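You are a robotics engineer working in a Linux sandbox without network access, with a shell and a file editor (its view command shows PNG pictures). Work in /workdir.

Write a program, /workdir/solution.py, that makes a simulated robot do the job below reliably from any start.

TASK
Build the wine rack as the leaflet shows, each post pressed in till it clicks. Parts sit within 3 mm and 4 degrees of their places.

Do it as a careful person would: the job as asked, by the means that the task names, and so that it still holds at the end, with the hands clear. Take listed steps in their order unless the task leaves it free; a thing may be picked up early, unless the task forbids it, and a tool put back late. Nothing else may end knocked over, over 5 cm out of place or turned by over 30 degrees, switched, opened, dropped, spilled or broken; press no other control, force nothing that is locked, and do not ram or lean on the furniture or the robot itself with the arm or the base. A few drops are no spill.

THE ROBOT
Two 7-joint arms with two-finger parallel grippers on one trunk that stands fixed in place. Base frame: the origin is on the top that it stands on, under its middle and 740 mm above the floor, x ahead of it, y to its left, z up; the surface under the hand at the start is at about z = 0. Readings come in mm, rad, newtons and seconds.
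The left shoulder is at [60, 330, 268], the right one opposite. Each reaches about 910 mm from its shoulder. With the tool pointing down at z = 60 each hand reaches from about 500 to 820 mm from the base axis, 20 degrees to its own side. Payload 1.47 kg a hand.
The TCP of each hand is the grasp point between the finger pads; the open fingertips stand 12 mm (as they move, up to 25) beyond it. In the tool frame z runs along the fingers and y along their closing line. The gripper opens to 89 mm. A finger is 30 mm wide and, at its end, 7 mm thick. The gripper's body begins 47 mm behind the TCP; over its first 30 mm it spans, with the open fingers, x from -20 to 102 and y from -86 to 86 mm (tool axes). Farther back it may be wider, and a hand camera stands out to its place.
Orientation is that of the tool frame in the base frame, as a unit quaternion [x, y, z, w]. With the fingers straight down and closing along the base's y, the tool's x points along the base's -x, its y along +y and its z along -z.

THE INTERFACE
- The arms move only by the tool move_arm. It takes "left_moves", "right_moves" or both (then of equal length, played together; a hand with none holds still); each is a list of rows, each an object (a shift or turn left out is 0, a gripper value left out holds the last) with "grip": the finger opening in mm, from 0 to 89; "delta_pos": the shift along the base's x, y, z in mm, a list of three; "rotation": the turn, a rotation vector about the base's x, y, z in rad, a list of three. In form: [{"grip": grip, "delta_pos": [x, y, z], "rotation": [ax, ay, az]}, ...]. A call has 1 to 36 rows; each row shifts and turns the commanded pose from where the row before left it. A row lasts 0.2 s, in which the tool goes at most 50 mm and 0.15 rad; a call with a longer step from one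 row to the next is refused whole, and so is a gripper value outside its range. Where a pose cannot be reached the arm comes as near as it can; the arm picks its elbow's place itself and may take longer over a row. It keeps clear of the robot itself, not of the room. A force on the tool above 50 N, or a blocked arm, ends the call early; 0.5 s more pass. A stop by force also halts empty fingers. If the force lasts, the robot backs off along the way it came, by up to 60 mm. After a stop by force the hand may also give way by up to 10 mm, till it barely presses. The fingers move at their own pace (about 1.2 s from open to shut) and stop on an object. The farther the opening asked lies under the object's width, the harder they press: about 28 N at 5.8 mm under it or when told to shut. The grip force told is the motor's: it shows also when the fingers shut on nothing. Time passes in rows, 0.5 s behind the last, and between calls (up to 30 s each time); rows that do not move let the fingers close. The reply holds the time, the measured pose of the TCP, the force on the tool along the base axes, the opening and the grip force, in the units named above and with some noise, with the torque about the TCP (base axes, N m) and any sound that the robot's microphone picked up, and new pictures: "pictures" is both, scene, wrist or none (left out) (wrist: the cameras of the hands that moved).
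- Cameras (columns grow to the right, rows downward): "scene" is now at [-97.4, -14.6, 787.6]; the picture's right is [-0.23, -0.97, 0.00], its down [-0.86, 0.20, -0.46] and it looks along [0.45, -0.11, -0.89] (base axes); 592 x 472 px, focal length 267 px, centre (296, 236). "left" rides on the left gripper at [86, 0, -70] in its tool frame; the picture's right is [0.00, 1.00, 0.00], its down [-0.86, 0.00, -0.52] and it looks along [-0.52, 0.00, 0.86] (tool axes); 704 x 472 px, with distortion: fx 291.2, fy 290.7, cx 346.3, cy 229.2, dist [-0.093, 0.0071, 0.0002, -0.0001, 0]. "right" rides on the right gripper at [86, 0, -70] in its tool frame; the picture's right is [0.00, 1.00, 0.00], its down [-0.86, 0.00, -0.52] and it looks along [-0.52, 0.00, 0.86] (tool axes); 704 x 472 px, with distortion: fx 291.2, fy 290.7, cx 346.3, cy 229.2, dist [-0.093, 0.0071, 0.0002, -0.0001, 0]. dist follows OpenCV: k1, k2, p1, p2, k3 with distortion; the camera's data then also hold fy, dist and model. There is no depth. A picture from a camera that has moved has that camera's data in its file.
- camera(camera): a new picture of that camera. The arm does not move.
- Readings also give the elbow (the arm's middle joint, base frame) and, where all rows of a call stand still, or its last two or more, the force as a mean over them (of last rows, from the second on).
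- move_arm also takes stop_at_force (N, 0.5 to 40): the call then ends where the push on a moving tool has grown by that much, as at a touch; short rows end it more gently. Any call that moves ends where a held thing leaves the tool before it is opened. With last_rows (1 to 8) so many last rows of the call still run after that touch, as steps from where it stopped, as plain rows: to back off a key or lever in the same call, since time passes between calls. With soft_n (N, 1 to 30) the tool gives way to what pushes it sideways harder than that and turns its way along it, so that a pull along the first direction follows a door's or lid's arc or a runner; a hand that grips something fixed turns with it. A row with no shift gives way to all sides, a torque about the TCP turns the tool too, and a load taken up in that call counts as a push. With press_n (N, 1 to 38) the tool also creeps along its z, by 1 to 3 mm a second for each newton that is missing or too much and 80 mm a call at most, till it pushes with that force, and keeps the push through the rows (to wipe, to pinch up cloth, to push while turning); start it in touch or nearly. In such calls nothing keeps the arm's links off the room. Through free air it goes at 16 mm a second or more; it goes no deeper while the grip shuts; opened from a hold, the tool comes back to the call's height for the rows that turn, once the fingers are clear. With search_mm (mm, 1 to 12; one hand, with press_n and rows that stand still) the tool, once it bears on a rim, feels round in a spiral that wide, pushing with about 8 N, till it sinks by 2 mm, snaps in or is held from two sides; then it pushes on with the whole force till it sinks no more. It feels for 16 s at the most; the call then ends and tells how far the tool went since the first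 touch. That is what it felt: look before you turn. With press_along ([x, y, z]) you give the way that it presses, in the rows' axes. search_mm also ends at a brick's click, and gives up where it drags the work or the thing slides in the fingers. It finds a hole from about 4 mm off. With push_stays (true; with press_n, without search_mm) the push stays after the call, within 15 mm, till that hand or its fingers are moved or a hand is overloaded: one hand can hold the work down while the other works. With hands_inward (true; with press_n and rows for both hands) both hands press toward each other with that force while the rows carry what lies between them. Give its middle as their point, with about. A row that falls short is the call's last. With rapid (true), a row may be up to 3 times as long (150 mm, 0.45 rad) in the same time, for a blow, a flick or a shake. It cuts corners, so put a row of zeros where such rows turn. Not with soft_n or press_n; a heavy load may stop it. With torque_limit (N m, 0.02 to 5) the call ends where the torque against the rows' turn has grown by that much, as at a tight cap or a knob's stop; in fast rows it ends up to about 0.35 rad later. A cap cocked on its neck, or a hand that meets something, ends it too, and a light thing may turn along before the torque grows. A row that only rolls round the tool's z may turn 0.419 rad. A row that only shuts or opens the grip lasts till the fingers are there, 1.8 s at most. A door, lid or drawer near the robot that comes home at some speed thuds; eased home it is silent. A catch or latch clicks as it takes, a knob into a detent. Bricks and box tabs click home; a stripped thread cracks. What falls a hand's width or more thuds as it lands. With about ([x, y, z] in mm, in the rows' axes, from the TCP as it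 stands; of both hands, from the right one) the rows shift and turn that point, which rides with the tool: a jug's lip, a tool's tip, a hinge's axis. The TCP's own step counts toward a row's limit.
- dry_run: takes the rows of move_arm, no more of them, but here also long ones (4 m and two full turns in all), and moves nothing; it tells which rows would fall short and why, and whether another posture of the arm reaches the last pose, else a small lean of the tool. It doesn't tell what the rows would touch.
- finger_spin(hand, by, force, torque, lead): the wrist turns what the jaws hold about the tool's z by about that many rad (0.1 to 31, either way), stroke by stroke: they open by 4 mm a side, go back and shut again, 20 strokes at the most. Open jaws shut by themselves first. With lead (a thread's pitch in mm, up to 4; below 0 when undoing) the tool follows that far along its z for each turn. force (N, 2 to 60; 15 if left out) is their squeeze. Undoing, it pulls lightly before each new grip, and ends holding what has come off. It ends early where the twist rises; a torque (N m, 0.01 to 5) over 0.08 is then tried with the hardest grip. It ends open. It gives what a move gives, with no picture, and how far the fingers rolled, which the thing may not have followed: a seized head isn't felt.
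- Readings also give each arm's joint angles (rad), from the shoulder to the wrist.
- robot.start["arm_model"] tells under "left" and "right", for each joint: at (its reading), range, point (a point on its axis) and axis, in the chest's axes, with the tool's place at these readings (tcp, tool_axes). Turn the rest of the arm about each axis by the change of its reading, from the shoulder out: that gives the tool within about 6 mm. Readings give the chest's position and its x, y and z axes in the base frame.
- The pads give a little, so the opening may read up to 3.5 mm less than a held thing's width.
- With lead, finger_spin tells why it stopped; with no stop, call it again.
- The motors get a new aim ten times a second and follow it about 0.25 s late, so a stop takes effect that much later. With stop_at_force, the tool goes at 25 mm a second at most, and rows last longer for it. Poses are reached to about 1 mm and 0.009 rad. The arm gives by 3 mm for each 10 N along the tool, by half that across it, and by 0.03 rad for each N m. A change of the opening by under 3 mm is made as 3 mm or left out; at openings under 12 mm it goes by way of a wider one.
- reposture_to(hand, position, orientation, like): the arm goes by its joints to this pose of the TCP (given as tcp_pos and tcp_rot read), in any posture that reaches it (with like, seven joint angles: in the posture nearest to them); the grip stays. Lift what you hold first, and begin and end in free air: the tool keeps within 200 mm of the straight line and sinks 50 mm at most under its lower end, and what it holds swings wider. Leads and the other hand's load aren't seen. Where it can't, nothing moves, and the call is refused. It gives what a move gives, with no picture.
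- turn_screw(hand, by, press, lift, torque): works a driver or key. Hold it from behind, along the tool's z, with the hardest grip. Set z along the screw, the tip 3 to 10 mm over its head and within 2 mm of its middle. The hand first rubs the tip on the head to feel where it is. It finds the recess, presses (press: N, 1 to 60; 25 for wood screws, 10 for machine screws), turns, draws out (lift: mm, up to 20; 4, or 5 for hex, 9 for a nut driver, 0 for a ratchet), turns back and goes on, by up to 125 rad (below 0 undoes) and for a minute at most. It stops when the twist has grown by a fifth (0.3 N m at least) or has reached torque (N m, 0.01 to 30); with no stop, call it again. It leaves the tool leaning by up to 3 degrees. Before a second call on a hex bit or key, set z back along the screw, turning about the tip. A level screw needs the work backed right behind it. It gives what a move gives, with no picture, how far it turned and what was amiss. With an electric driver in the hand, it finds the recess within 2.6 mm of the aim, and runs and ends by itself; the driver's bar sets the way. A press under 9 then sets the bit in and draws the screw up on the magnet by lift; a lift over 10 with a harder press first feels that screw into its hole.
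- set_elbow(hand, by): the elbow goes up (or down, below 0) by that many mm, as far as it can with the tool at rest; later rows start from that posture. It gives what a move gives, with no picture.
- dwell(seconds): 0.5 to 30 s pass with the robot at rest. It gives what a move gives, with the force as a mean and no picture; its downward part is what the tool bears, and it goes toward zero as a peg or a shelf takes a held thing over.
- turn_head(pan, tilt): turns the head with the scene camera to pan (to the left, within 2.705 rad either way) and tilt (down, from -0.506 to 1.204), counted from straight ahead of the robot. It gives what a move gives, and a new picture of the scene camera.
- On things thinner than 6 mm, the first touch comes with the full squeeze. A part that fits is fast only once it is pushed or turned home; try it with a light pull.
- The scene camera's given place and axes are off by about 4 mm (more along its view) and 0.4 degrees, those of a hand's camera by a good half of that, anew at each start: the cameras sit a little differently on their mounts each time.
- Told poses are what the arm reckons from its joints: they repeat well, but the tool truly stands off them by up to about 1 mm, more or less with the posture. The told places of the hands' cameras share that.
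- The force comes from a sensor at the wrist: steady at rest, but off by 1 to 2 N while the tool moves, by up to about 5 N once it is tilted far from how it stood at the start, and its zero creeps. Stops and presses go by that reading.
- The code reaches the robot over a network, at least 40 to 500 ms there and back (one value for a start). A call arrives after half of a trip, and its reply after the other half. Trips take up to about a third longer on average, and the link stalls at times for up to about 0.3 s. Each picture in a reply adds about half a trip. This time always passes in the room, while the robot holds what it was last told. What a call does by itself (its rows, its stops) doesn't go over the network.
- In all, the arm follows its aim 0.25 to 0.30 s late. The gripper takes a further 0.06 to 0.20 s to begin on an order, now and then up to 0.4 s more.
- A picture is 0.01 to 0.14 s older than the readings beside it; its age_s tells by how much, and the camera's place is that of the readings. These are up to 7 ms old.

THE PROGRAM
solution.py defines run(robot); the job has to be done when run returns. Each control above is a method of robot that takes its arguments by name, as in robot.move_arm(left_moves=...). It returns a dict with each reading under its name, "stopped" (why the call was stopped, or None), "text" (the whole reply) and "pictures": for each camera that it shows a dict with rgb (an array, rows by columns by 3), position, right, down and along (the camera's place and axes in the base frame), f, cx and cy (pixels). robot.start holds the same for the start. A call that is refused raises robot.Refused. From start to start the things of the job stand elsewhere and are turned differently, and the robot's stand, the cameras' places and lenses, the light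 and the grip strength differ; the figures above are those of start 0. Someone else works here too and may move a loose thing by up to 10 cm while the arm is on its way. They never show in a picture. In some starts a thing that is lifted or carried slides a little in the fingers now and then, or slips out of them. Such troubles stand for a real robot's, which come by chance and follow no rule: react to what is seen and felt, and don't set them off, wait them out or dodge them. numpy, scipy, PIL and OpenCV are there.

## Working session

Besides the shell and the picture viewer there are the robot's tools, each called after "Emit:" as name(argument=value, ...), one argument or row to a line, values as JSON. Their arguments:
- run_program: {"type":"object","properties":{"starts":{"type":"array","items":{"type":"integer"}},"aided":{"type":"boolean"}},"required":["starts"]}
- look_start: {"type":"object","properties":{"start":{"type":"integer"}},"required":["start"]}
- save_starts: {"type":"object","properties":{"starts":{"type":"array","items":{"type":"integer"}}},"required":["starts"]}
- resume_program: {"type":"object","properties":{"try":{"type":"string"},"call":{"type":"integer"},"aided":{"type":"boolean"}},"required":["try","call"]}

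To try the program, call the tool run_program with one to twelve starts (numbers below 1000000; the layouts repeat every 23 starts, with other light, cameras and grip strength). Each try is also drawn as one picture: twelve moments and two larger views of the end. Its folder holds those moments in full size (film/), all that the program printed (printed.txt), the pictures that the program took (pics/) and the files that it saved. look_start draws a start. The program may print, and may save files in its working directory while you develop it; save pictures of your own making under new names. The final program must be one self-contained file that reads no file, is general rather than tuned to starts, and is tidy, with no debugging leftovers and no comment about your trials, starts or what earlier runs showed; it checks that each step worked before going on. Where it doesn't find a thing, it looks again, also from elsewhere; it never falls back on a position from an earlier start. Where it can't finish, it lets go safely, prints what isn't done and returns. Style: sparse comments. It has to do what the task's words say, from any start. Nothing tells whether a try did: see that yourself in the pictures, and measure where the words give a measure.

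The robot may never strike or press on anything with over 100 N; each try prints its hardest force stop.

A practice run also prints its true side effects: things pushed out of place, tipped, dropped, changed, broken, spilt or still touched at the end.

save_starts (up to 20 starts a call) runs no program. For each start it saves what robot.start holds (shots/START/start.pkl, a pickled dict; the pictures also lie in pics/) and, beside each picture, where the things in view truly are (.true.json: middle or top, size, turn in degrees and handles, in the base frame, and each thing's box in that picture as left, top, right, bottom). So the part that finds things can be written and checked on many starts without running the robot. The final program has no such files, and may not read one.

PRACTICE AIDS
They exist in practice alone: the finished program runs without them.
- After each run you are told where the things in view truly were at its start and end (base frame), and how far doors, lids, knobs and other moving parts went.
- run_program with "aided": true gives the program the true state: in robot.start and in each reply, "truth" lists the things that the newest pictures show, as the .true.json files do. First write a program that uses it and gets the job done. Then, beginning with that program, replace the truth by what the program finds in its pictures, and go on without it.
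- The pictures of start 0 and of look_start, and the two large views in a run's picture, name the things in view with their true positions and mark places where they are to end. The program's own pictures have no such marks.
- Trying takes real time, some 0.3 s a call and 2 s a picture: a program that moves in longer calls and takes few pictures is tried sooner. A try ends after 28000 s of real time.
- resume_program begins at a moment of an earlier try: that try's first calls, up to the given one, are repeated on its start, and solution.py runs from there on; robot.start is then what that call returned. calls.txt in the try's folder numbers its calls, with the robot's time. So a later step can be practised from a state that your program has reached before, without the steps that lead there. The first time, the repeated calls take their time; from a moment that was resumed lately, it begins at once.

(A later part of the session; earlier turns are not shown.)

```bash
cd /workdir; cat src/a_geom.py src/c_vision.py
```

```text
"""Builds the wine rack: base, then rails and posts tier by tier, then the two top bars."""
import collections
import functools
import itertools
import math

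import cv2
import numpy as np
from scipy import ndimage
from scipy.spatial.transform import Rotation

HANDS = ("left", "right")
EX, EY, EZ = np.eye(3)


# ---------------------------------------------------------------- rigid frames

def unit(v):
    v = np.asarray(v, float)
    return v / np.maximum(np.linalg.norm(v, axis=-1, keepdims=True), 1e-12)


def frame(pos=(0, 0, 0), rot=None):
    T = np.eye(4)
    T[:3, 3] = pos
    if rot is not None:
        T[:3, :3] = rot
    return T


def rotvec(v):
    return Rotation.from_rotvec(v).as_matrix()


def turn(axis, angle):
    return frame(rot=rotvec(np.asarray(axis, float) * angle))


def inverse(T):
    out = np.zeros_like(T)
    out[..., :3, :3] = np.swapaxes(T[..., :3, :3], -1, -2)
    out[..., :3, 3] = -np.einsum("...ij,...j->...i", out[..., :3, :3], T[..., :3, 3])
    out[..., 3, 3] = 1
    return out


def apply(T, points):
    return np.asarray(points, float) @ T[:3, :3].T + T[:3, 3]


def shifted(T, by):
    return frame(T[:3, 3] + by, T[:3, :3])


def step_between(A, B):
    """Shift and rotation vector (base axes) that lead from A to B."""
    return B[:3, 3] - A[:3, 3], Rotation.from_matrix(B[:3, :3] @ A[:3, :3].T).as_rotvec()


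def gap_between(A, B):
    shift, spin = step_between(A, B)
    return np.linalg.norm(shift), np.linalg.norm(spin)


def blend(A, B, t):
    shift, spin = step_between(A, B)
    return frame(A[:3, 3] + t * shift, rotvec(t * spin) @ A[:3, :3])


def tool_down(pos, yaw, lean=0.0):
    """Fingers down, the camera looking toward `yaw`; `lean` tips the view down."""
    return frame(pos, rotvec(EZ * yaw) @ rotvec(EY * lean) @ np.diag([-1.0, 1.0, -1.0]))


def heading(T):
    return math.atan2(T[1, 0], T[0, 0])
from b_shapes import *  # DEV


# ---------------------------------------------------------------- pictures

COLOURS = {"table": [(-0.65, 0, 0), (0.15, 0, 0)],
           "cream": [(-0.2, 0.07, 0.09), (0.45, 0.05, 0.05)],
           "base": [(-0.65, 0.37, 0.45), (-0.05, 0.32, 0.44)],
           "pine": [(-0.7, 0.23, 0.36), (0, 0.2, 0.36), (0.4, 0.07, 0.21)],
           "ochre": [(-0.6, 0.27, 0.48), (0.1, 0.24, 0.45)],
           "walnut": [(-1.7, 0.31, 0.22), (-0.6, 0.43, 0.37)],
           "black": [(-1.6, 0.14, 0.15), (-1.9, 0.03, 0.02), (-1.0, 0.05, 0.04)],
           "red": [(-1.3, 0.8, -0.06), (-0.5, 1.0, -0.13)]}
UNSEEN, OTHER = -2, -1
LABEL = {name: number for number, name in enumerate(COLOURS)}


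def tones(rgb, white):
    """Log brightness, red over green and green over blue, relative to the table's colour."""
    return np.log(rgb / white + 0.04) @ np.array([[1 / 3, 1, 0], [1 / 3, -1, 1], [1 / 3, 0, -1]])


def colour_labels(rgb, white):
    tone = tones(rgb.reshape(-1, 3), white)
    misses = []
    for name, corners in COLOURS.items():
        spread = np.array([0.3, 0.12, 0.07] if name == "red" else [0.2, 0.035, 0.05])
        samples = np.concatenate([np.linspace(a, b, 4) for a, b in zip(corners, corners[1:])]) / spread
        scaled = tone / spread
        misses.append(((samples ** 2).sum(1) - 2 * scaled @ samples.T).min(1) + (scaled ** 2).sum(1))
    return np.where(np.min(misses, 0) < 9, np.argmin(misses, 0), OTHER).astype(np.int8).reshape(rgb.shape[:-1])


def lattice(xs, ys, zs):
    return np.stack(np.meshgrid(xs, ys, zs, indexing="ij"), -1).reshape(-1, 3).astype(float)


TABLE_SPOTS = lattice(np.arange(0, 700, 16), np.arange(-480, 480, 16), [0])


def first_hits(eye, points, solids):
    """At what share of the way from the eye to each point a solid is met; 1 if none is."""
    if not len(solids) or not len(points):
        return np.ones(len(points))
    middle = points.mean(0)
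    ray, radius = middle - eye, np.linalg.norm(points - middle, axis=1).max()
    t = np.clip((solids[:, 0] - eye) @ ray / (ray @ ray), 0, 1)
    off = np.linalg.norm(solids[:, 0] - eye - t[:, None] * ray, axis=1)
    solids = solids[off < radius + np.linalg.norm(solids[:, 4], axis=1)]
    axes, half = solids[:, 1:4], solids[:, None, 4]
    origin = np.einsum("kij,kj->ki", axes, eye - solids[:, 0])[:, None]
    way = (points - eye) @ np.swapaxes(axes, 1, 2)
    way[np.abs(way) < 1e-9] = 1e-9
    a, b = (-half - origin) / way, (half - origin) / way
    enter, leave = np.minimum(a, b).max(-1), np.maximum(a, b).min(-1)
    rod = solids[:, 5, 0] > 0
    o, w = origin[rod, :, :2], way[rod, :, :2]
    ww, ow = (w * w).sum(-1), (o * w).sum(-1)
    root = np.sqrt(np.maximum(ow ** 2 - ww * ((o * o).sum(-1) - half[rod, :, 0] ** 2), 0))
    enter[rod], leave[rod] = np.maximum(enter[rod], (-ow - root) / ww), np.minimum(leave[rod], (-ow + root) / ww)
    return np.where((enter < leave) & (leave > 0), enter, 1).min(0, initial=1)


class Lens:
    """What is learnt about one hand camera: where it sits on the tool and how far off that is told."""

    def __init__(self):
        self.mount, self.count, self.error, self.white = np.eye(4), 0, np.eye(4), None

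    def note(self, mount):
        self.count += 1
        self.mount = blend(self.mount, mount, 1 / self.count)


class View:
    def __init__(self, picture, lens, tool, opening):
        axes = np.array([picture["right"], picture["down"], picture["along"]]).T
        self.told = frame(picture["position"], Rotation.from_matrix(axes).as_matrix())
        self.lens = lens
        lens.note(inverse(tool) @ self.told)
        self.tool = self.told @ inverse(lens.mount)
        self.focal = np.array([picture["f"], picture.get("fy", picture["f"])])
        self.centre = np.array([picture["cx"], picture["cy"]])
        self.dist = np.array(picture.get("dist", np.zeros(5)), float)
        self.image = cv2.GaussianBlur(np.asarray(picture["rgb"], np.float32), (0, 0), 0.7)
        self.size = np.array(self.image.shape[1::-1])
        self.fingers = placed(self.tool, gripper_solids(opening)[:11])
        self.blockers = np.zeros((0, 6, 3))

    @property
    def pose(self):
        return self.told @ self.lens.error

    def pixels(self, local):
        depth = np.maximum(local[..., 2], 1.0)
        x, y = np.clip(local[..., 0] / depth, -2, 2), np.clip(local[..., 1] / depth, -2, 2)
        k1, k2, p1, p2, k3 = self.dist
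        r2 = x * x + y * y
        scale = 1 + r2 * (k1 + r2 * (k2 + r2 * k3))
        return np.stack([x * scale + 2 * p1 * x * y + p2 * (r2 + 2 * x * x),
                         y * scale + p1 * (r2 + 2 * y * y) + 2 * p2 * x * y], -1) * self.focal + self.centre

    def project(self, points):
        return self.pixels(apply(inverse(self.pose), points))

    def inside(self, pixels, margin=4):
        return ((pixels > margin) & (pixels < self.size - 1 - margin)).all(-1)

    def sees(self, points, solids=()):
        seen = self.inside(self.project(points))
        blockers = np.concatenate([grown(self.fingers, 1.0), self.blockers, *solids])
        seen[seen] = first_hits(self.pose[:3, 3], points[seen], blockers) >= 1
        return seen

    def sample(self, pixels):
        grid = pixels.astype(np.float32)
        return cv2.remap(self.image, grid[..., 0], grid[..., 1], cv2.INTER_LINEAR, borderMode=cv2.BORDER_REPLICATE)

    def colours_at(self, points):
        return self.sample(self.project(points)[None])[0] if len(points) else np.zeros((0, 3))

    def table_colours(self):
        return self.colours_at(TABLE_SPOTS[self.sees(TABLE_SPOTS)])

    def white(self):
        """The table's colour at this picture's exposure."""
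        tone = tones(self.table_colours(), self.lens.white)
        level = tone[(np.abs(tone[:, 1:]) < 0.025).all(1) & (tone[:, 0] > -0.7), 0]
        return self.lens.white * (np.exp(np.percentile(level, 60)) - 0.04 if len(level) > 15 else 1)

    def labels(self):
        return colour_labels(self.image[::2, ::2], self.white)

    def labels_at(self, points, solids, table):
        """The colour shown at each point, leaving out what the solids hide and what lies beside the table."""
        eye, cell = self.pose[:3, 3], 4
        grid = lattice(*(np.arange(cell / 2, size, cell) for size in self.size), [0])[:, None, :2]
        flat = cv2.undistortPoints((grid - self.centre) / self.focal, np.eye(3), self.dist)[:, 0]
        rays = unit(np.c_[flat, np.ones(len(flat))]) @ self.pose[:3, :3].T
        solids = np.concatenate([self.fingers, self.blockers, solids])
        depth = np.concatenate([2000 * first_hits(eye, eye + 2000 * some, solids) for some in np.array_split(rays, 24)])
        ground = eye + rays * eye[2] / np.maximum(-rays[:, 2:], 1e-6)
        beside = ((ground[:, :2] < table[0]) | (ground[:, :2] > table[1])).any(1)
        shape = (-1, len(np.arange(cell / 2, self.size[1], cell)))
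        depth = cv2.erode(depth.reshape(shape), np.ones((3, 3)))
        local = apply(inverse(self.pose), points)
        pixels = self.pixels(local)
        seen = np.flatnonzero(self.inside(pixels))
        u, v = pixels[seen].T
        coarse = (u / cell).astype(int), (v / cell).astype(int)
        shown = self.labels[(v / 2 + 0.5).astype(int), (u / 2 + 0.5).astype(int)]
        masked = (np.linalg.norm(local[seen], axis=1) > depth[coarse]) | beside.reshape(shape)[coarse] & (shown != LABEL["red"])
        labels = np.full(len(points), UNSEEN, np.int8)
        labels[seen] = np.where(masked, UNSEEN, shown)
        return labels


# ---------------------------------------------------------------- fitting shapes to edges

def outline(view, shape, pose, others):
    """Points (part frame) of the edges that this view should show, with tangents and weights."""
    eye = apply(inverse(pose), view.pose[:3, 3])
    points, tangents, face_a, face_b, weights = np.moveaxis(shape.edges, 1, 0)
    sight = unit(eye - points)
    facing = np.stack([(face_a * sight).sum(1), (face_b * sight).sum(1)])
    keep = (facing.max(0) > 0.1) & (np.abs(facing.min(0) - 0.06) > 0.06)
    points, tangents, weights = [points[keep]], [tangents[keep]], [weights[keep, 0]]
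    toward = (eye - shape.sides[:, :3]) * [1, 1, 0]
    ratio = shape.sides[:, 3:4] / np.maximum(np.linalg.norm(toward, axis=1, keepdims=True), 1e-6)
    keep = ratio[:, 0] < 0.5
    sides, toward, ratio = shape.sides[keep], unit(toward[keep]), ratio[keep]
    for s in SIGNS:
        points.append(sides[:, :3] + sides[:, 3:4] * (ratio * toward + s * np.sqrt(1 - ratio ** 2) * np.cross(EZ, toward)))
        tangents.append(np.tile(EZ, (len(sides), 1)))
        weights.append(sides[:, 4])
    points, tangents, weights = np.concatenate(points), np.concatenate(tangents), np.concatenate(weights)
    own = placed(pose, grown(shape.solids, -0.9))
    seen = view.sees(apply(pose, points), [own, others])
    return points[seen], tangents[seen], weights[seen]


class Matches:
    """The picture's edges nearest to a shape's outline, searched across the outline."""

    def __init__(self, view, shape, pose, others, reach_mm, least_px=2.0):
        self.view = view
        self.points, tangents, self.weights = outline(view, shape, pose, others)
        self.expected = self.weights.copy()
        self.pixels = self.normals = np.zeros((0, 2))
        if not len(self.points):
            return
        to_camera = inverse(view.pose) @ pose
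        local = apply(to_camera, self.points)
        pixels = view.pixels(local)
        along = unit(view.pixels(apply(to_camera, self.points + 0.2 * tangents)) - pixels)
        self.normals = along[:, ::-1] * [1, -1]
        reach = np.clip(reach_mm * view.focal[0] / np.linalg.norm(local, axis=1), least_px, 30)[:, None]
        steps = np.arange(-np.ceil(reach.max()) - 2, np.ceil(reach.max()) + 2.1, 0.5)
        across = pixels[:, None] + steps[:, None] * self.normals[:, None]
        profile = sum(view.sample(across + k * along[:, None]) for k in (-1.2, 0, 1.2)) / 3
        change, steps = profile[:, 4:] - profile[:, :-4], steps[2:-2]
        level = cv2.blur(profile.mean(-1), (9, 1))[:, 2:-2] + 30
        slope = np.sqrt((change ** 2).mean(-1) + 3 * change.var(-1))
        strength = slope / level
        peak = np.zeros(slope.shape, bool)
        peak[:, 1:-1] = (slope[:, 1:-1] >= slope[:, 2:]) & (slope[:, 1:-1] > slope[:, :-2])
        score = peak * (np.abs(steps) <= reach) * np.minimum(strength, 0.25) * np.exp(-0.7 * (steps / reach) ** 2)
        rows, best = np.arange(len(score)), np.clip(score.argmax(1), 1, len(steps) - 2)
        a, b, c = slope[rows, best - 1], slope[rows, best], slope[rows, best + 1]
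        offset = steps[best] + 0.25 * np.clip((a - c) / np.minimum(a - 2 * b + c, -1e-6), -1, 1)
        self.pixels = pixels + offset[:, None] * self.normals
        self.weights = self.weights * (score[rows, best] > 0) * np.clip((strength[rows, best] - 0.025) / 0.06, 0, 1)

    def linearise(self, pose):
        """Misfits (px) and their slopes for a twist of the part (base axes, about its middle) and of the lens."""
        camera = self.view.pose
        world = apply(pose, self.points)
        local = apply(inverse(camera), world)
        pixels = self.view.pixels(local)
        misfit = ((pixels - self.pixels) * self.normals).sum(1)
        slope = np.stack([((self.view.pixels(local + 0.1 * e) - pixels) * self.normals).sum(1) * 10 for e in np.eye(3)], 1)
        in_base = slope @ camera[:3, :3].T
        return misfit, np.hstack([in_base, np.cross(world - pose[:3, 3], in_base)]), -np.hstack([slope, np.cross(local, slope)])

    def trust(self, misfit, scale):
        return self.weights / (1 + (misfit / scale) ** 2) ** 2


def twisted(pose, twist):
    turned = Rotation.from_rotvec(twist[3:]) * Rotation.from_matrix(pose[:3, :3])
    return frame(pose[:3, 3] + twist[:3], turned.as_matrix())


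def stiffness(shift, spin, axes=np.eye(3)):
    """Prior on a twist: standard deviations (mm, rad) along the given axes."""
    sigma = np.concatenate([np.broadcast_to(shift, 3), np.broadcast_to(spin, 3)])
    basis = np.kron(np.eye(2), axes)
    return basis @ np.diag(sigma ** -2.0) @ basis.T


ON_TABLE = stiffness([20, 20, 0.02], [2e-4, 2e-4, 0.3])
NO_SOLIDS = np.zeros((0, 6, 3))


class Part:
    """A thing on the table or in a hand; `prior` tells which ways it is free to have moved."""

    def __init__(self, kind, pose, prior=ON_TABLE):
        self.kind, self.shape, self.pose, self.prior = kind, SHAPES[kind], pose, prior

    @property
    def solids(self):
        return placed(self.pose, self.shape.solids)

    @property
    def position(self):
        return self.pose[:3, 3]


class Fit:
    """A shape's pose refined against some views; `support` is the share of its outline that they show."""

    def __init__(self, shape, pose, views, others=NO_SOLIDS, prior=ON_TABLE, reach=(6.0, 3.0, 1.0)):
        self.pose, self.prior = pose, prior
        for reach_mm in reach:
            matches = [Matches(view, shape, self.pose, others, reach_mm) for view in views]
            matches = [m for m in matches if len(m.points)]
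            for scale in (0.8 + reach_mm, 0.8 + reach_mm / 2, 0.7 + reach_mm / 4):
                self.information = prior.copy()
                pull = prior @ np.concatenate(step_between(pose, self.pose))
                for match in matches:
                    misfit, slope, _ = match.linearise(self.pose)
                    weighted = slope.T * match.trust(misfit, scale)
                    self.information += weighted @ slope
                    pull += weighted @ misfit
                self.pose = twisted(self.pose, -np.linalg.solve(self.information, pull))
        self.seen = sum(match.expected.sum() for match in matches)
        found = sum(match.trust(match.linearise(self.pose)[0], 1.8).sum() for match in matches)
        self.support = found / max(self.seen, 1.0)


def calibrate(parts, views, solids_besides):
    """Refines the parts' poses and the hand cameras' errors together."""
    lenses = list({id(view.lens): view.lens for view in views}.values())
    starts = [part.pose for part in parts]
    priors = [part.prior for part in parts] + [stiffness(3.0, 0.006)] * len(lenses)
    size = 6 * (len(parts) + len(lenses))
    for reach_mm in (7.0, 5.0, 3.0, 2.0, 1.0):
        matches = [(i, Matches(view, part.shape, part.pose, others, reach_mm))
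                   for i, (part, others) in enumerate(zip(parts, map(solids_besides, parts))) for view in views]
        for scale in (0.8 + reach_mm, 0.8 + reach_mm / 2, 0.6 + reach_mm / 4):
            information, pull = np.zeros((size, size)), np.zeros(size)
            offsets = [step_between(start, part.pose) for start, part in zip(starts, parts)]
            offsets += [step_between(np.eye(4), lens.error) for lens in lenses]
            for i, (prior, offset) in enumerate(zip(priors, offsets)):
                information[6 * i:6 * i + 6, 6 * i:6 * i + 6] = prior
                pull[6 * i:6 * i + 6] = prior @ np.concatenate(offset)
            for i, match in matches:
                if len(match.points):
                    misfit, of_part, of_lens = match.linearise(parts[i].pose)
                    j = len(parts) + lenses.index(match.view.lens)
                    index = np.r_[6 * i:6 * i + 6, 6 * j:6 * j + 6]
                    slope = np.hstack([of_part, of_lens])
                    weighted = slope.T * match.trust(misfit, scale)
                    information[np.ix_(index, index)] += weighted @ slope
                    pull[index] += weighted @ misfit
            step = -np.linalg.solve(information, pull).reshape(-1, 6)
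            for part, twist in zip(parts, step):
                part.pose = twisted(part.pose, twist)
            for lens, twist in zip(lenses, step[len(parts):]):
                lens.error = lens.error @ twisted(np.eye(4), twist)


def tint(shape, pose, views, others):
    """The share of the shape's visible faces that show its colour."""
    points, normals = apply(pose, shape.skin[:, 0] - 2 * shape.skin[:, 1]), shape.skin[:, 1] @ pose[:3, :3].T
    own, labels = placed(pose, grown(shape.solids, -1)), [np.zeros(0, np.int8)]
    for view in views:
        seen = (unit(view.pose[:3, 3] - points) * normals).sum(1) > 0.4
        seen[seen] = view.sees(points[seen] + 3 * normals[seen], [own, others])
        labels.append(colour_labels(view.colours_at(points[seen]), view.white))
    labels = np.concatenate(labels)
    return ((labels == LABEL[shape.colour]).sum() + 0.5) / (len(labels) + 1)
```

```bash
cd /workdir; cat src/e_arm.py src/f_rig.py src/z_dev.py
```

```text
from c_search import *  # DEV
from d_kin import *  # DEV


# ---------------------------------------------------------------- clearances

def extent(solids):
    return (np.abs(solids[..., 1:4, :]) * solids[..., 4, :, None]).sum(-2)


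def nearest_in(solids, points):
    """The nearest point of each box, or of each cylinder's axis."""
    half = solids[:, 4] * np.where(solids[:, 5, :1] > 0, EZ, 1)
    local = np.clip(times(solids[:, 1:4], points - solids[:, 0]), -half, half)
    return solids[:, 0] + (local[:, :, None] * solids[:, 1:4]).sum(1)


def gaps(a, b):
    """A lower bound on the distance of each pair of solids, below zero where they overlap."""
    on_b = nearest_in(b, nearest_in(a, nearest_in(b, a[:, 0])))
    crossed = np.cross(a[:, 1:4, None], b[:, None, 1:4]).reshape(-1, 9, 3)
    normals = np.concatenate([a[:, 1:4], b[:, 1:4], crossed, (on_b - nearest_in(a, on_b))[:, None]], 1)
    normals = unit(normals + 1e-6 * EZ)
    gap = np.abs(times(normals, b[:, 0] - a[:, 0]))
    for solids in (a, b):
        x, y, z = np.moveaxis(np.abs(normals @ np.swapaxes(solids[:, 1:4], 1, 2)) * solids[:, None, 4], -1, 0)
        gap -= z + np.where(solids[:, 5, :1] > 0, np.hypot(x, y), x + y)
    return gap.max(1)


def clearance(movers, others, cap=30.0):
    """The least gap, up to `cap`, from each set of movers (n, m, 6, 3) to the other solids."""
    apart = (np.abs(movers[:, :, None, 0] - others[..., None, :, 0, :])
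             - extent(movers)[:, :, None] - extent(others)[..., None, :, :])
    n, i, j = np.nonzero((apart < cap).all(-1))
    least = np.full(len(movers), float(cap))
    np.minimum.at(least, n, gaps(movers[n, i], others[j] if others.ndim == 3 else others[n, j]))
    return least


def slab_below(height):
    return span((-2000, 2000), (-2000, 2000), (-100, height))[None]


ALONG_Y = rotvec(EX * np.pi / 2)
POLE = np.array([box([0, 0, 45], [52, 52, 47], round_=True), span((-45, 58), (-28, 28), (0, 175)),
                 span((-35, 35), (-28, 28), (0, 700)), span((-150, 35), (-70, 70), (690, 860))])
LIMBS = [(0, span((-50, 50), (-92, 92), (-112, 0))), (0, box([0, 0, 0], [55, 55, 92], ALONG_Y, True)),
         (1, span((-48, 48), (-88, 88), (0, 140))), (1, box([0, 0, 190], [46, 46, 55], round_=True)),
         (2, span((-44, 55), (-85, 85), (215, 315))), (2, box([52, 0, 293], [50, 50, 100], ALONG_Y, True)),
         (3, span((-68, 30), (-90, 90), (285, 400))), (3, box([-25, 0, 455], [46, 46, 60], round_=True)),
         (4, span((-63, 8), (-72, 72), (515, 675))), (5, span((-142, 10), (-55, 55), (593, 680)))]


# ---------------------------------------------------------------- one arm

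JOINT_SWEEP = np.array([600, 650, 450, 550, 280, 300, 120])
REST = np.array([-0.8, -0.12, 0, 1.7, 0, 1.6])


def lineage(node):
    return [node[0]] + (lineage(node[1]) if node[1] else [])


class Arm:
    """An arm's state, its solids and its ways through free air."""

    def __init__(self, name, start):
        self.name, self.side = name, 1 if name == "left" else -1
        chest = frame(start["chest position"], np.array(start["chest axes"]).T)
        self.kin = Kinematics(start["arm_model"][name], chest)
        at_shoulder = frame(self.kin.shoulder)
        self.limbs = [(joint, placed(at_shoulder, solid[None])) for joint, solid in LIMBS]
        self.column = placed(at_shoulder, np.array([box([0, 0, -190], [65, 65, 80], round_=True),
                                                    span((-110, 0), (-30, 30), (-270, -200))]))
        self.lens = Lens()
        self.held, self.grasp, self.in_hand = None, None, np.eye(4)
        self.read(start)
        self.aim, self.landings = self.pose, 1
        self.shunned = np.zeros((0, 7))

    def read(self, reply):
        self.pose = frame(reply[self.name + "_tcp_pos"], Rotation.from_quat(reply[self.name + "_tcp_rot"]).as_matrix())
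        self.q = np.array(reply[self.name + "_joint angles"], float)
        self.force = np.array(reply[self.name + "_force"], float)
        self.opening = max(float(reply[self.name + "_gripper_width"]), 0.0)
        if self.held:
            self.held.pose = self.pose @ self.in_hand

    def take(self, part, grasp, in_hand=None):
        self.held, self.grasp, self.in_hand = part, grasp, inverse(grasp.pose) if in_hand is None else in_hand
        part.pose = self.pose @ self.in_hand

    def landed(self, goal):
        """Keeps track of the commanded pose, round which the tool lands with a little scatter."""
        shift, spin = gap_between(self.pose, goal)
        self.landings = self.landings + 1 if shift < 2 and spin < 0.02 else 1
        self.aim = twisted(goal, np.concatenate(step_between(goal, self.pose)) / min(self.landings, 6))

    def give(self, force):
        """The twist by which the arm yields to a force on the tool."""
        J = self.kin.jacobian(self.q)[1]
        return 0.115 * J @ J[:3].T @ force / np.repeat([1, 300], 3) + np.r_[0.26 * force, 0, 0, 0]

    def shun(self, posture):
        self.shunned = np.vstack([self.shunned, posture])

    def rest(self):
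        return np.append(REST, self.q[6].clip(-2.5, 2.5))

    def is_parked(self):
        return gap_between(self.pose, self.kin.forward(self.rest()))[0] < 30

    def hand(self, opening=None):
        """The gripper's solids in the tool frame, with those of what it holds first."""
        load = placed(self.in_hand, self.held.shape.solids) if self.held else NO_SOLIDS
        return np.concatenate([load, gripper_solids(self.opening if opening is None else opening)])

    def solids_at(self, postures, hand):
        links = self.kin.links(postures)
        limbs = np.concatenate([placed(links[:, joint], solid) for joint, solid in self.limbs], 1)
        return limbs, placed(links[:, 6] @ self.kin.tool, hand)

    def solids(self, posture=None, hand=None):
        limbs, hand = self.solids_at((self.q if posture is None else posture)[None], self.hand() if hand is None else hand)
        return np.concatenate([self.column, limbs[0], hand[0]])

    def own_room(self, limbs, hand, cap=30.0):
        far = np.concatenate([limbs[:, 8:], hand], 1)
        return np.min([clearance(far, self.column, cap), clearance(far, limbs[:, :4], cap),
                       clearance(hand[:, :-1], limbs[:, 4:9], cap) + 10], 0)

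    def room(self, postures, hand, obstacles, cap=30.0):
        limbs, hand = self.solids_at(postures, hand)
        return np.minimum(clearance(np.concatenate([limbs[:, 2:], hand], 1), obstacles, cap), self.own_room(limbs, hand, cap))

    def awkwardness(self, postures):
        """Low for postures with the elbow up, the wrist unfolded and every joint far from its ends."""
        elbow = self.kin.links(postures)[..., 3, :, :] @ np.append(self.kin.points[3], 1)
        return (6 * np.maximum(0.45 - self.kin.slack(postures), 0) + np.maximum(500 - elbow[..., 2], 0) / 150
                + 2 * np.maximum(0.35 - postures[..., 5], 0) + 4 * np.maximum(0.75 - postures[..., 3], 0)
                + 0.25 * np.abs(postures[..., [2, 4]]).sum(-1))

    def stance(self, poses, hand, obstacles, near=None):
        """The best posture at the first pose from which the arm can follow the others, and its cost."""
        postures = self.kin.postures(poses[-1])
        postures = postures[self.kin.slack(postures) > 0.06]
        if not len(postures):
            return None, np.inf
        travel = np.abs(postures - (self.q if near is None else near))
        cost = self.awkwardness(postures) + 0.25 * travel.max(1) + 0.05 * travel.sum(1)
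        order = np.argsort(cost)
        for batch in (order[:12], order[12:200:4]):
            if not len(batch):
                break
            paths = self.kin.follow(postures[batch], poses[::-1])
            good = (self.kin.slack(np.nan_to_num(paths, nan=9.0)) > 0.06).all(1)
            paths, batch = paths[good], batch[good]
            if not len(batch):
                continue
            ends = paths[:, [0, -1]].reshape(-1, 7)
            limbs, at_hand = self.solids_at(ends, hand)
            room = np.minimum(clearance(limbs[:, 2:], obstacles, 40), self.own_room(limbs, at_hand, 40)).reshape(-1, 2).min(1)
            agility = np.linalg.svd(self.kin.jacobian(paths)[1], compute_uv=False).min((1, 2))
            total = (cost[batch] + self.awkwardness(paths[:, -1]) - self.awkwardness(paths[:, 0]) / 2
                     + 30 * np.maximum(0.18 - agility, 0)
                     + np.where(room > 6, (40 - room) / 20, np.inf)
                     + 3 * (np.abs(paths[:, -1, None] - self.shunned).max(-1) < 0.4).sum(1))
            if np.isfinite(total.min()):
                return paths[total.argmin(), -1], total.min()
        return None, np.inf

    def route(self, goal, obstacles, random, direct=True):
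        """Postures joined by straight lines in joint space that lead to the goal through free air."""
        hand, ends = self.hand(), np.array([self.q, goal])
        tight = np.minimum(self.room(ends, hand, obstacles) - 3, 18)

        def advance(a, b):
            """How far the line from a toward b is free."""
            line = np.linspace(a, b, 2 + int(np.abs(b - a) @ JOINT_SWEEP / 25))
            away = np.abs(line[:, None] - ends) @ JOINT_SWEEP
            need = np.minimum((tight + 0.03 * np.maximum(away - 60, 0)).min(1), 18)
            for k in range(1, len(line), 16):
                blocked = self.room(line[k:k + 16], hand, obstacles, 20) < need[k:k + 16]
                if blocked.any():
                    return line[max(k + blocked.argmax() - 2, 0)]
            return b

        def grow(tree, toward):
            parent = min(tree, key=lambda node: np.abs(node[0] - toward) @ JOINT_SWEEP)
            reached = advance(parent[0], toward)
            if reached is toward or np.abs(reached - parent[0]) @ JOINT_SWEEP > 70:
                tree.append((reached, parent))
                return reached
            return None

        if direct and advance(self.q, goal) is goal:
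            return [goal]
        trees = [[(end, None)] for end in ends]
        for attempt, via in enumerate(self.detours(ends, random, direct)):
            reached = grow(trees[attempt % 2], via) if np.isfinite(via).all() else None
            if reached is not None and grow(trees[1 - attempt % 2], reached) is reached:
                path = lineage(trees[0][-1])[::-1] + lineage(trees[1][-1])[1:]
                way, at = [], 0
                while at < len(path) - 1:
                    at = next(k for k in range(len(path) - 1, at, -1) if k == at + 1
                              or (at or k < len(path) - 1) and advance(path[at], path[k]) is path[k])
                    way.append(path[at])
                return way
        return None

    def detours(self, ends, random, plain):
        """Postures to try on the way, for each end in turn: first straight above it, then ever wilder ones."""
        poses = self.kin.forward(ends)
        ceiling = max(poses[:, 2, 3].max() + 60, 450)
        for lift in (80, 160, 260) if plain else ():
            for end, pose in zip(ends, poses):
                heights = np.linspace(0, min(lift, ceiling - pose[2, 3]), 8)
                via = self.kin.follow(end, [shifted(pose, height * EZ) for height in heights])[-1]
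                yield via.clip(self.kin.low + 0.08, self.kin.high - 0.08)
        for attempt in range(900):
            via = np.average(ends, 0, random.random(2) + 1e-6) + (0.08 + attempt / 600) * random.normal(size=7)
            via = via.clip(self.kin.low + 0.15, self.kin.high - 0.15)
            if self.kin.forward(via)[2, 3] < ceiling + attempt / 5:
                yield via

    def stride(self, goal):
        """The farthest posture toward the goal that the robot will go to along the straight joint line."""
        for share in (1, 0.5, 0.33, 0.2, 0.1):
            line = np.linspace(self.q, self.q + share * (goal - self.q), 13)
            points = self.kin.forward(line)[:, :3, 3]
            off = np.linalg.norm(points - np.linspace(points[0], points[-1], 13), axis=1).max()
            if off < 130 and points[:, 2].min() > points[[0, -1], 2].min() - 30 and np.abs(line[-1] - self.q).max() < 2.6:
                break
        return line[-1]


from e_arm import *  # DEV


# ---------------------------------------------------------------- the robot and what it knows of the table

class Setback(Exception):
    """A step did not go as planned."""


FLOOR = 45.0
UNSURVEYED = np.array([span((530, 1200), (-900, 900), (0, 420)), slab_below(150)[0]])


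class Rig:
    def __init__(self, robot):
        self.robot = robot
        self.arms = [Arm(name, robot.start) for name in HANDS]
        self.parts, self.scenery = [], UNSURVEYED
        self.random = np.random.default_rng(0)
        self.sounds, self.clues = [], []

    def lose(self, part):
        if part in self.parts:
            self.parts.remove(part)
            self.clues.append(part.position)

    def other(self, arm):
        return self.arms[arm is self.arms[0]]

    def busy_arm(self):
        return next((arm for arm in self.arms if arm.held), None)

    def solids(self, without=()):
        """The solids of all parts that no hand holds."""
        skip = [*without, *(arm.held for arm in self.arms)]
        return np.concatenate([NO_SOLIDS] + [part.solids for part in self.parts if part not in skip])

    def obstacles(self, arm, without=(), parked=False):
        other = self.other(arm)
        partner = other.solids(other.rest(), NO_SOLIDS) if parked else other.solids()
        return np.concatenate([self.solids(without), self.scenery, POLE, slab_below(0),
                               grown(partner[:2], 8), grown(partner[2:10], 25), grown(partner[10:], 8)])

    def call(self, control, **arguments):
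        reply = getattr(self.robot, control)(**arguments)
        trace(control, arguments, reply)  # DEV
        self.text = [l for l in reply["text"].split("\n") if not l.startswith(("left_", "right_", "chest", "head", "clock", "left joints", "right joints"))]  # DEV
        self.sounds += [line[6:].strip() for line in reply["text"].splitlines() if line.startswith("heard:")]
        for arm in self.arms:
            arm.read(reply)
            if reply["stopped"] or "press_n" in arguments:
                arm.aim, arm.landings = arm.pose, 1
        for arm in self.arms:
            if arm.held and arm.opening < 14:
                part, arm.held = arm.held, None
                self.lose(part)
                raise Setback(f"the {part.kind} slipped out of the {arm.name} hand")
        return reply

    def rows(self, arm, rows, **options):
        return self.call("move_arm", **{arm.name + "_moves": rows}, **options)

    def move(self, arm, goal, pace=40.0, **options):
        """A straight move of the tool at `pace` mm a row; tells whether a touch stopped it."""
        shift, spin = step_between(arm.aim, goal)
        count = min(math.ceil(max(np.linalg.norm(shift) / pace, np.linalg.norm(spin) / 0.12, 1)), 36)
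        arm.aim = goal
        reply = self.rows(arm, [{"delta_pos": (shift / count).tolist(), "rotation": (spin / count).tolist()}] * count, **options)
        if not reply["stopped"] and np.linalg.norm(arm.force) < 7:
            arm.landed(goal)
        return bool(reply["stopped"])

    def reach(self, arm, goal, pace=25.0, within=1.0):
        """A straight move through free air that has to arrive."""
        for _ in range(4):
            if self.move(arm, goal, pace):
                break
            shift, spin = gap_between(arm.pose, goal)
            if shift < within and spin < within / 80:
                return
        if gap_between(arm.pose, goal)[0] > within + 2:
            raise Setback(f"the {arm.name} arm fell short")

    def grip(self, arm, opening):
        self.rows(arm, [{"grip": float(opening)}])

    def swing(self, arm, via):
        """Follows one straight line in joint space; tells whether the robot kept to it."""
        while True:
            step = arm.stride(via)
            pose = arm.kin.forward(step)
            try:
                self.call("reposture_to", hand=arm.name, position=pose[:3, 3].tolist(), like=step.tolist(),
                          orientation=Rotation.from_matrix(pose[:3, :3]).as_quat().tolist())
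            except self.robot.Refused as refusal:
                report("   REFUSED", show(pose), step, arm.q, refusal)  # DEV
                return False
            arm.landings = 2
            arm.landed(pose)
            if np.abs(arm.q - step).max() > 0.3:
                return False
            if np.allclose(step, via):
                return True

    def travel(self, arm, posture):
        """Takes the arm by its joints to the posture, around everything that is known."""
        obstacles = np.concatenate([self.obstacles(arm), slab_below(FLOOR)])
        for attempt in range(6):
            way = arm.route(posture, obstacles, self.random, direct=attempt in (0, 1))
            if way is None:
                break
            if all(self.swing(arm, via) for via in way):
                return
            if gap_between(arm.pose, arm.kin.forward(posture))[0] < 5 and np.abs(arm.q - posture).max() < 0.6:
                return
        arm.shun(posture)
        raise Setback(f"the {arm.name} arm found no free way")

    def go_to(self, arm, poses):
        """Travels to the handiest of these tool poses; tells whether any was in reach."""
        obstacles, hand = self.obstacles(arm), arm.hand()
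        poses = np.array(poses)
        poses = poses[clearance(placed(poses, hand), obstacles) > 15]
        stances = [arm.stance([pose], hand, obstacles) for pose in poses]
        posture, cost = min(stances, key=lambda stance: stance[1], default=(None, np.inf))
        if posture is not None:
            self.travel(arm, posture)
        return posture is not None

    def park(self, arm):
        if not arm.is_parked():
            self.travel(arm, arm.rest())

    def look(self, arm):
        picture = self.robot.camera(camera=arm.name)["pictures"][arm.name]
        view = View(picture, arm.lens, arm.pose, arm.opening)
        view.blockers = np.concatenate([arm.solids()[:11], self.other(arm).solids(), POLE])
        keep_picture(self, arm, picture, view)  # DEV
        return view
import pickle, time  # DEV
np.set_printoptions(precision=2, suppress=True, linewidth=200)  # DEV
SHOTS, CALLS, T0, TRACE = [], [0], time.time(), open("trace.txt", "w")  # DEV


def trace(control, arguments, reply):  # DEV
    CALLS[0] += 1  # DEV
    h = arguments.get("hand") or ("left" if "left_moves" in arguments else "right")  # DEV
    rows = arguments.get(h + "_moves", [])  # DEV
    opts = {k: v for k, v in arguments.items() if k not in ("hand", "position", "orientation", "like", "left_moves", "right_moves")}  # DEV
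    extra = [l for l in reply["text"].split("\n") if not l.startswith(("left_", "right_", "chest", "head", "clock", "left joints", "right joints"))]  # DEV
    what = "rep dq %.2f" % np.abs(np.array(arguments["like"]) - reply[h + "_joint angles"]).max() if "like" in arguments else "%d rows %s %s" % (len(rows), np.round(np.sum([r.get("delta_pos", [0, 0, 0]) for r in rows], 0), 1), rows[0].get("grip", "") if rows else "")  # DEV
    TRACE.write("   #%d t=%.0f/%.0f %s %s %s -> %s F%s w%.1f %s" % (CALLS[0], reply["clock"], time.time() - T0, h, what, opts or "", reply[h + "_tcp_pos"], reply[h + "_force"], reply[h + "_gripper_width"], extra or "") + "\n"); TRACE.flush()  # DEV


def keep_picture(rig, arm, picture, view):  # DEV
    CALLS[0] += 1  # DEV
    meta = {k: v for k, v in picture.items() if k != "rgb"}  # DEV
    view.number = CALLS[0]  # DEV
    SHOTS.append(dict(n=CALLS[0], hand=arm.name, meta=meta, pose=arm.pose, opening=arm.opening, blockers=view.blockers, error=arm.lens.error, parts=[(p.kind, p.pose, p is arm.held) for p in rig.parts]))  # DEV
    pickle.dump(SHOTS, open("shots.pkl", "wb"))  # DEV


def show(T):  # DEV
    return np.r_[T[:3, 3], np.degrees(Rotation.from_matrix(T[:3, :3]).as_euler("ZYX"))]  # DEV


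def report(*words):  # DEV
    TRACE.write(" ".join(str(round(w, 2) if isinstance(w, float) else w) for w in words) + "\n"); TRACE.flush()  # DEV
```

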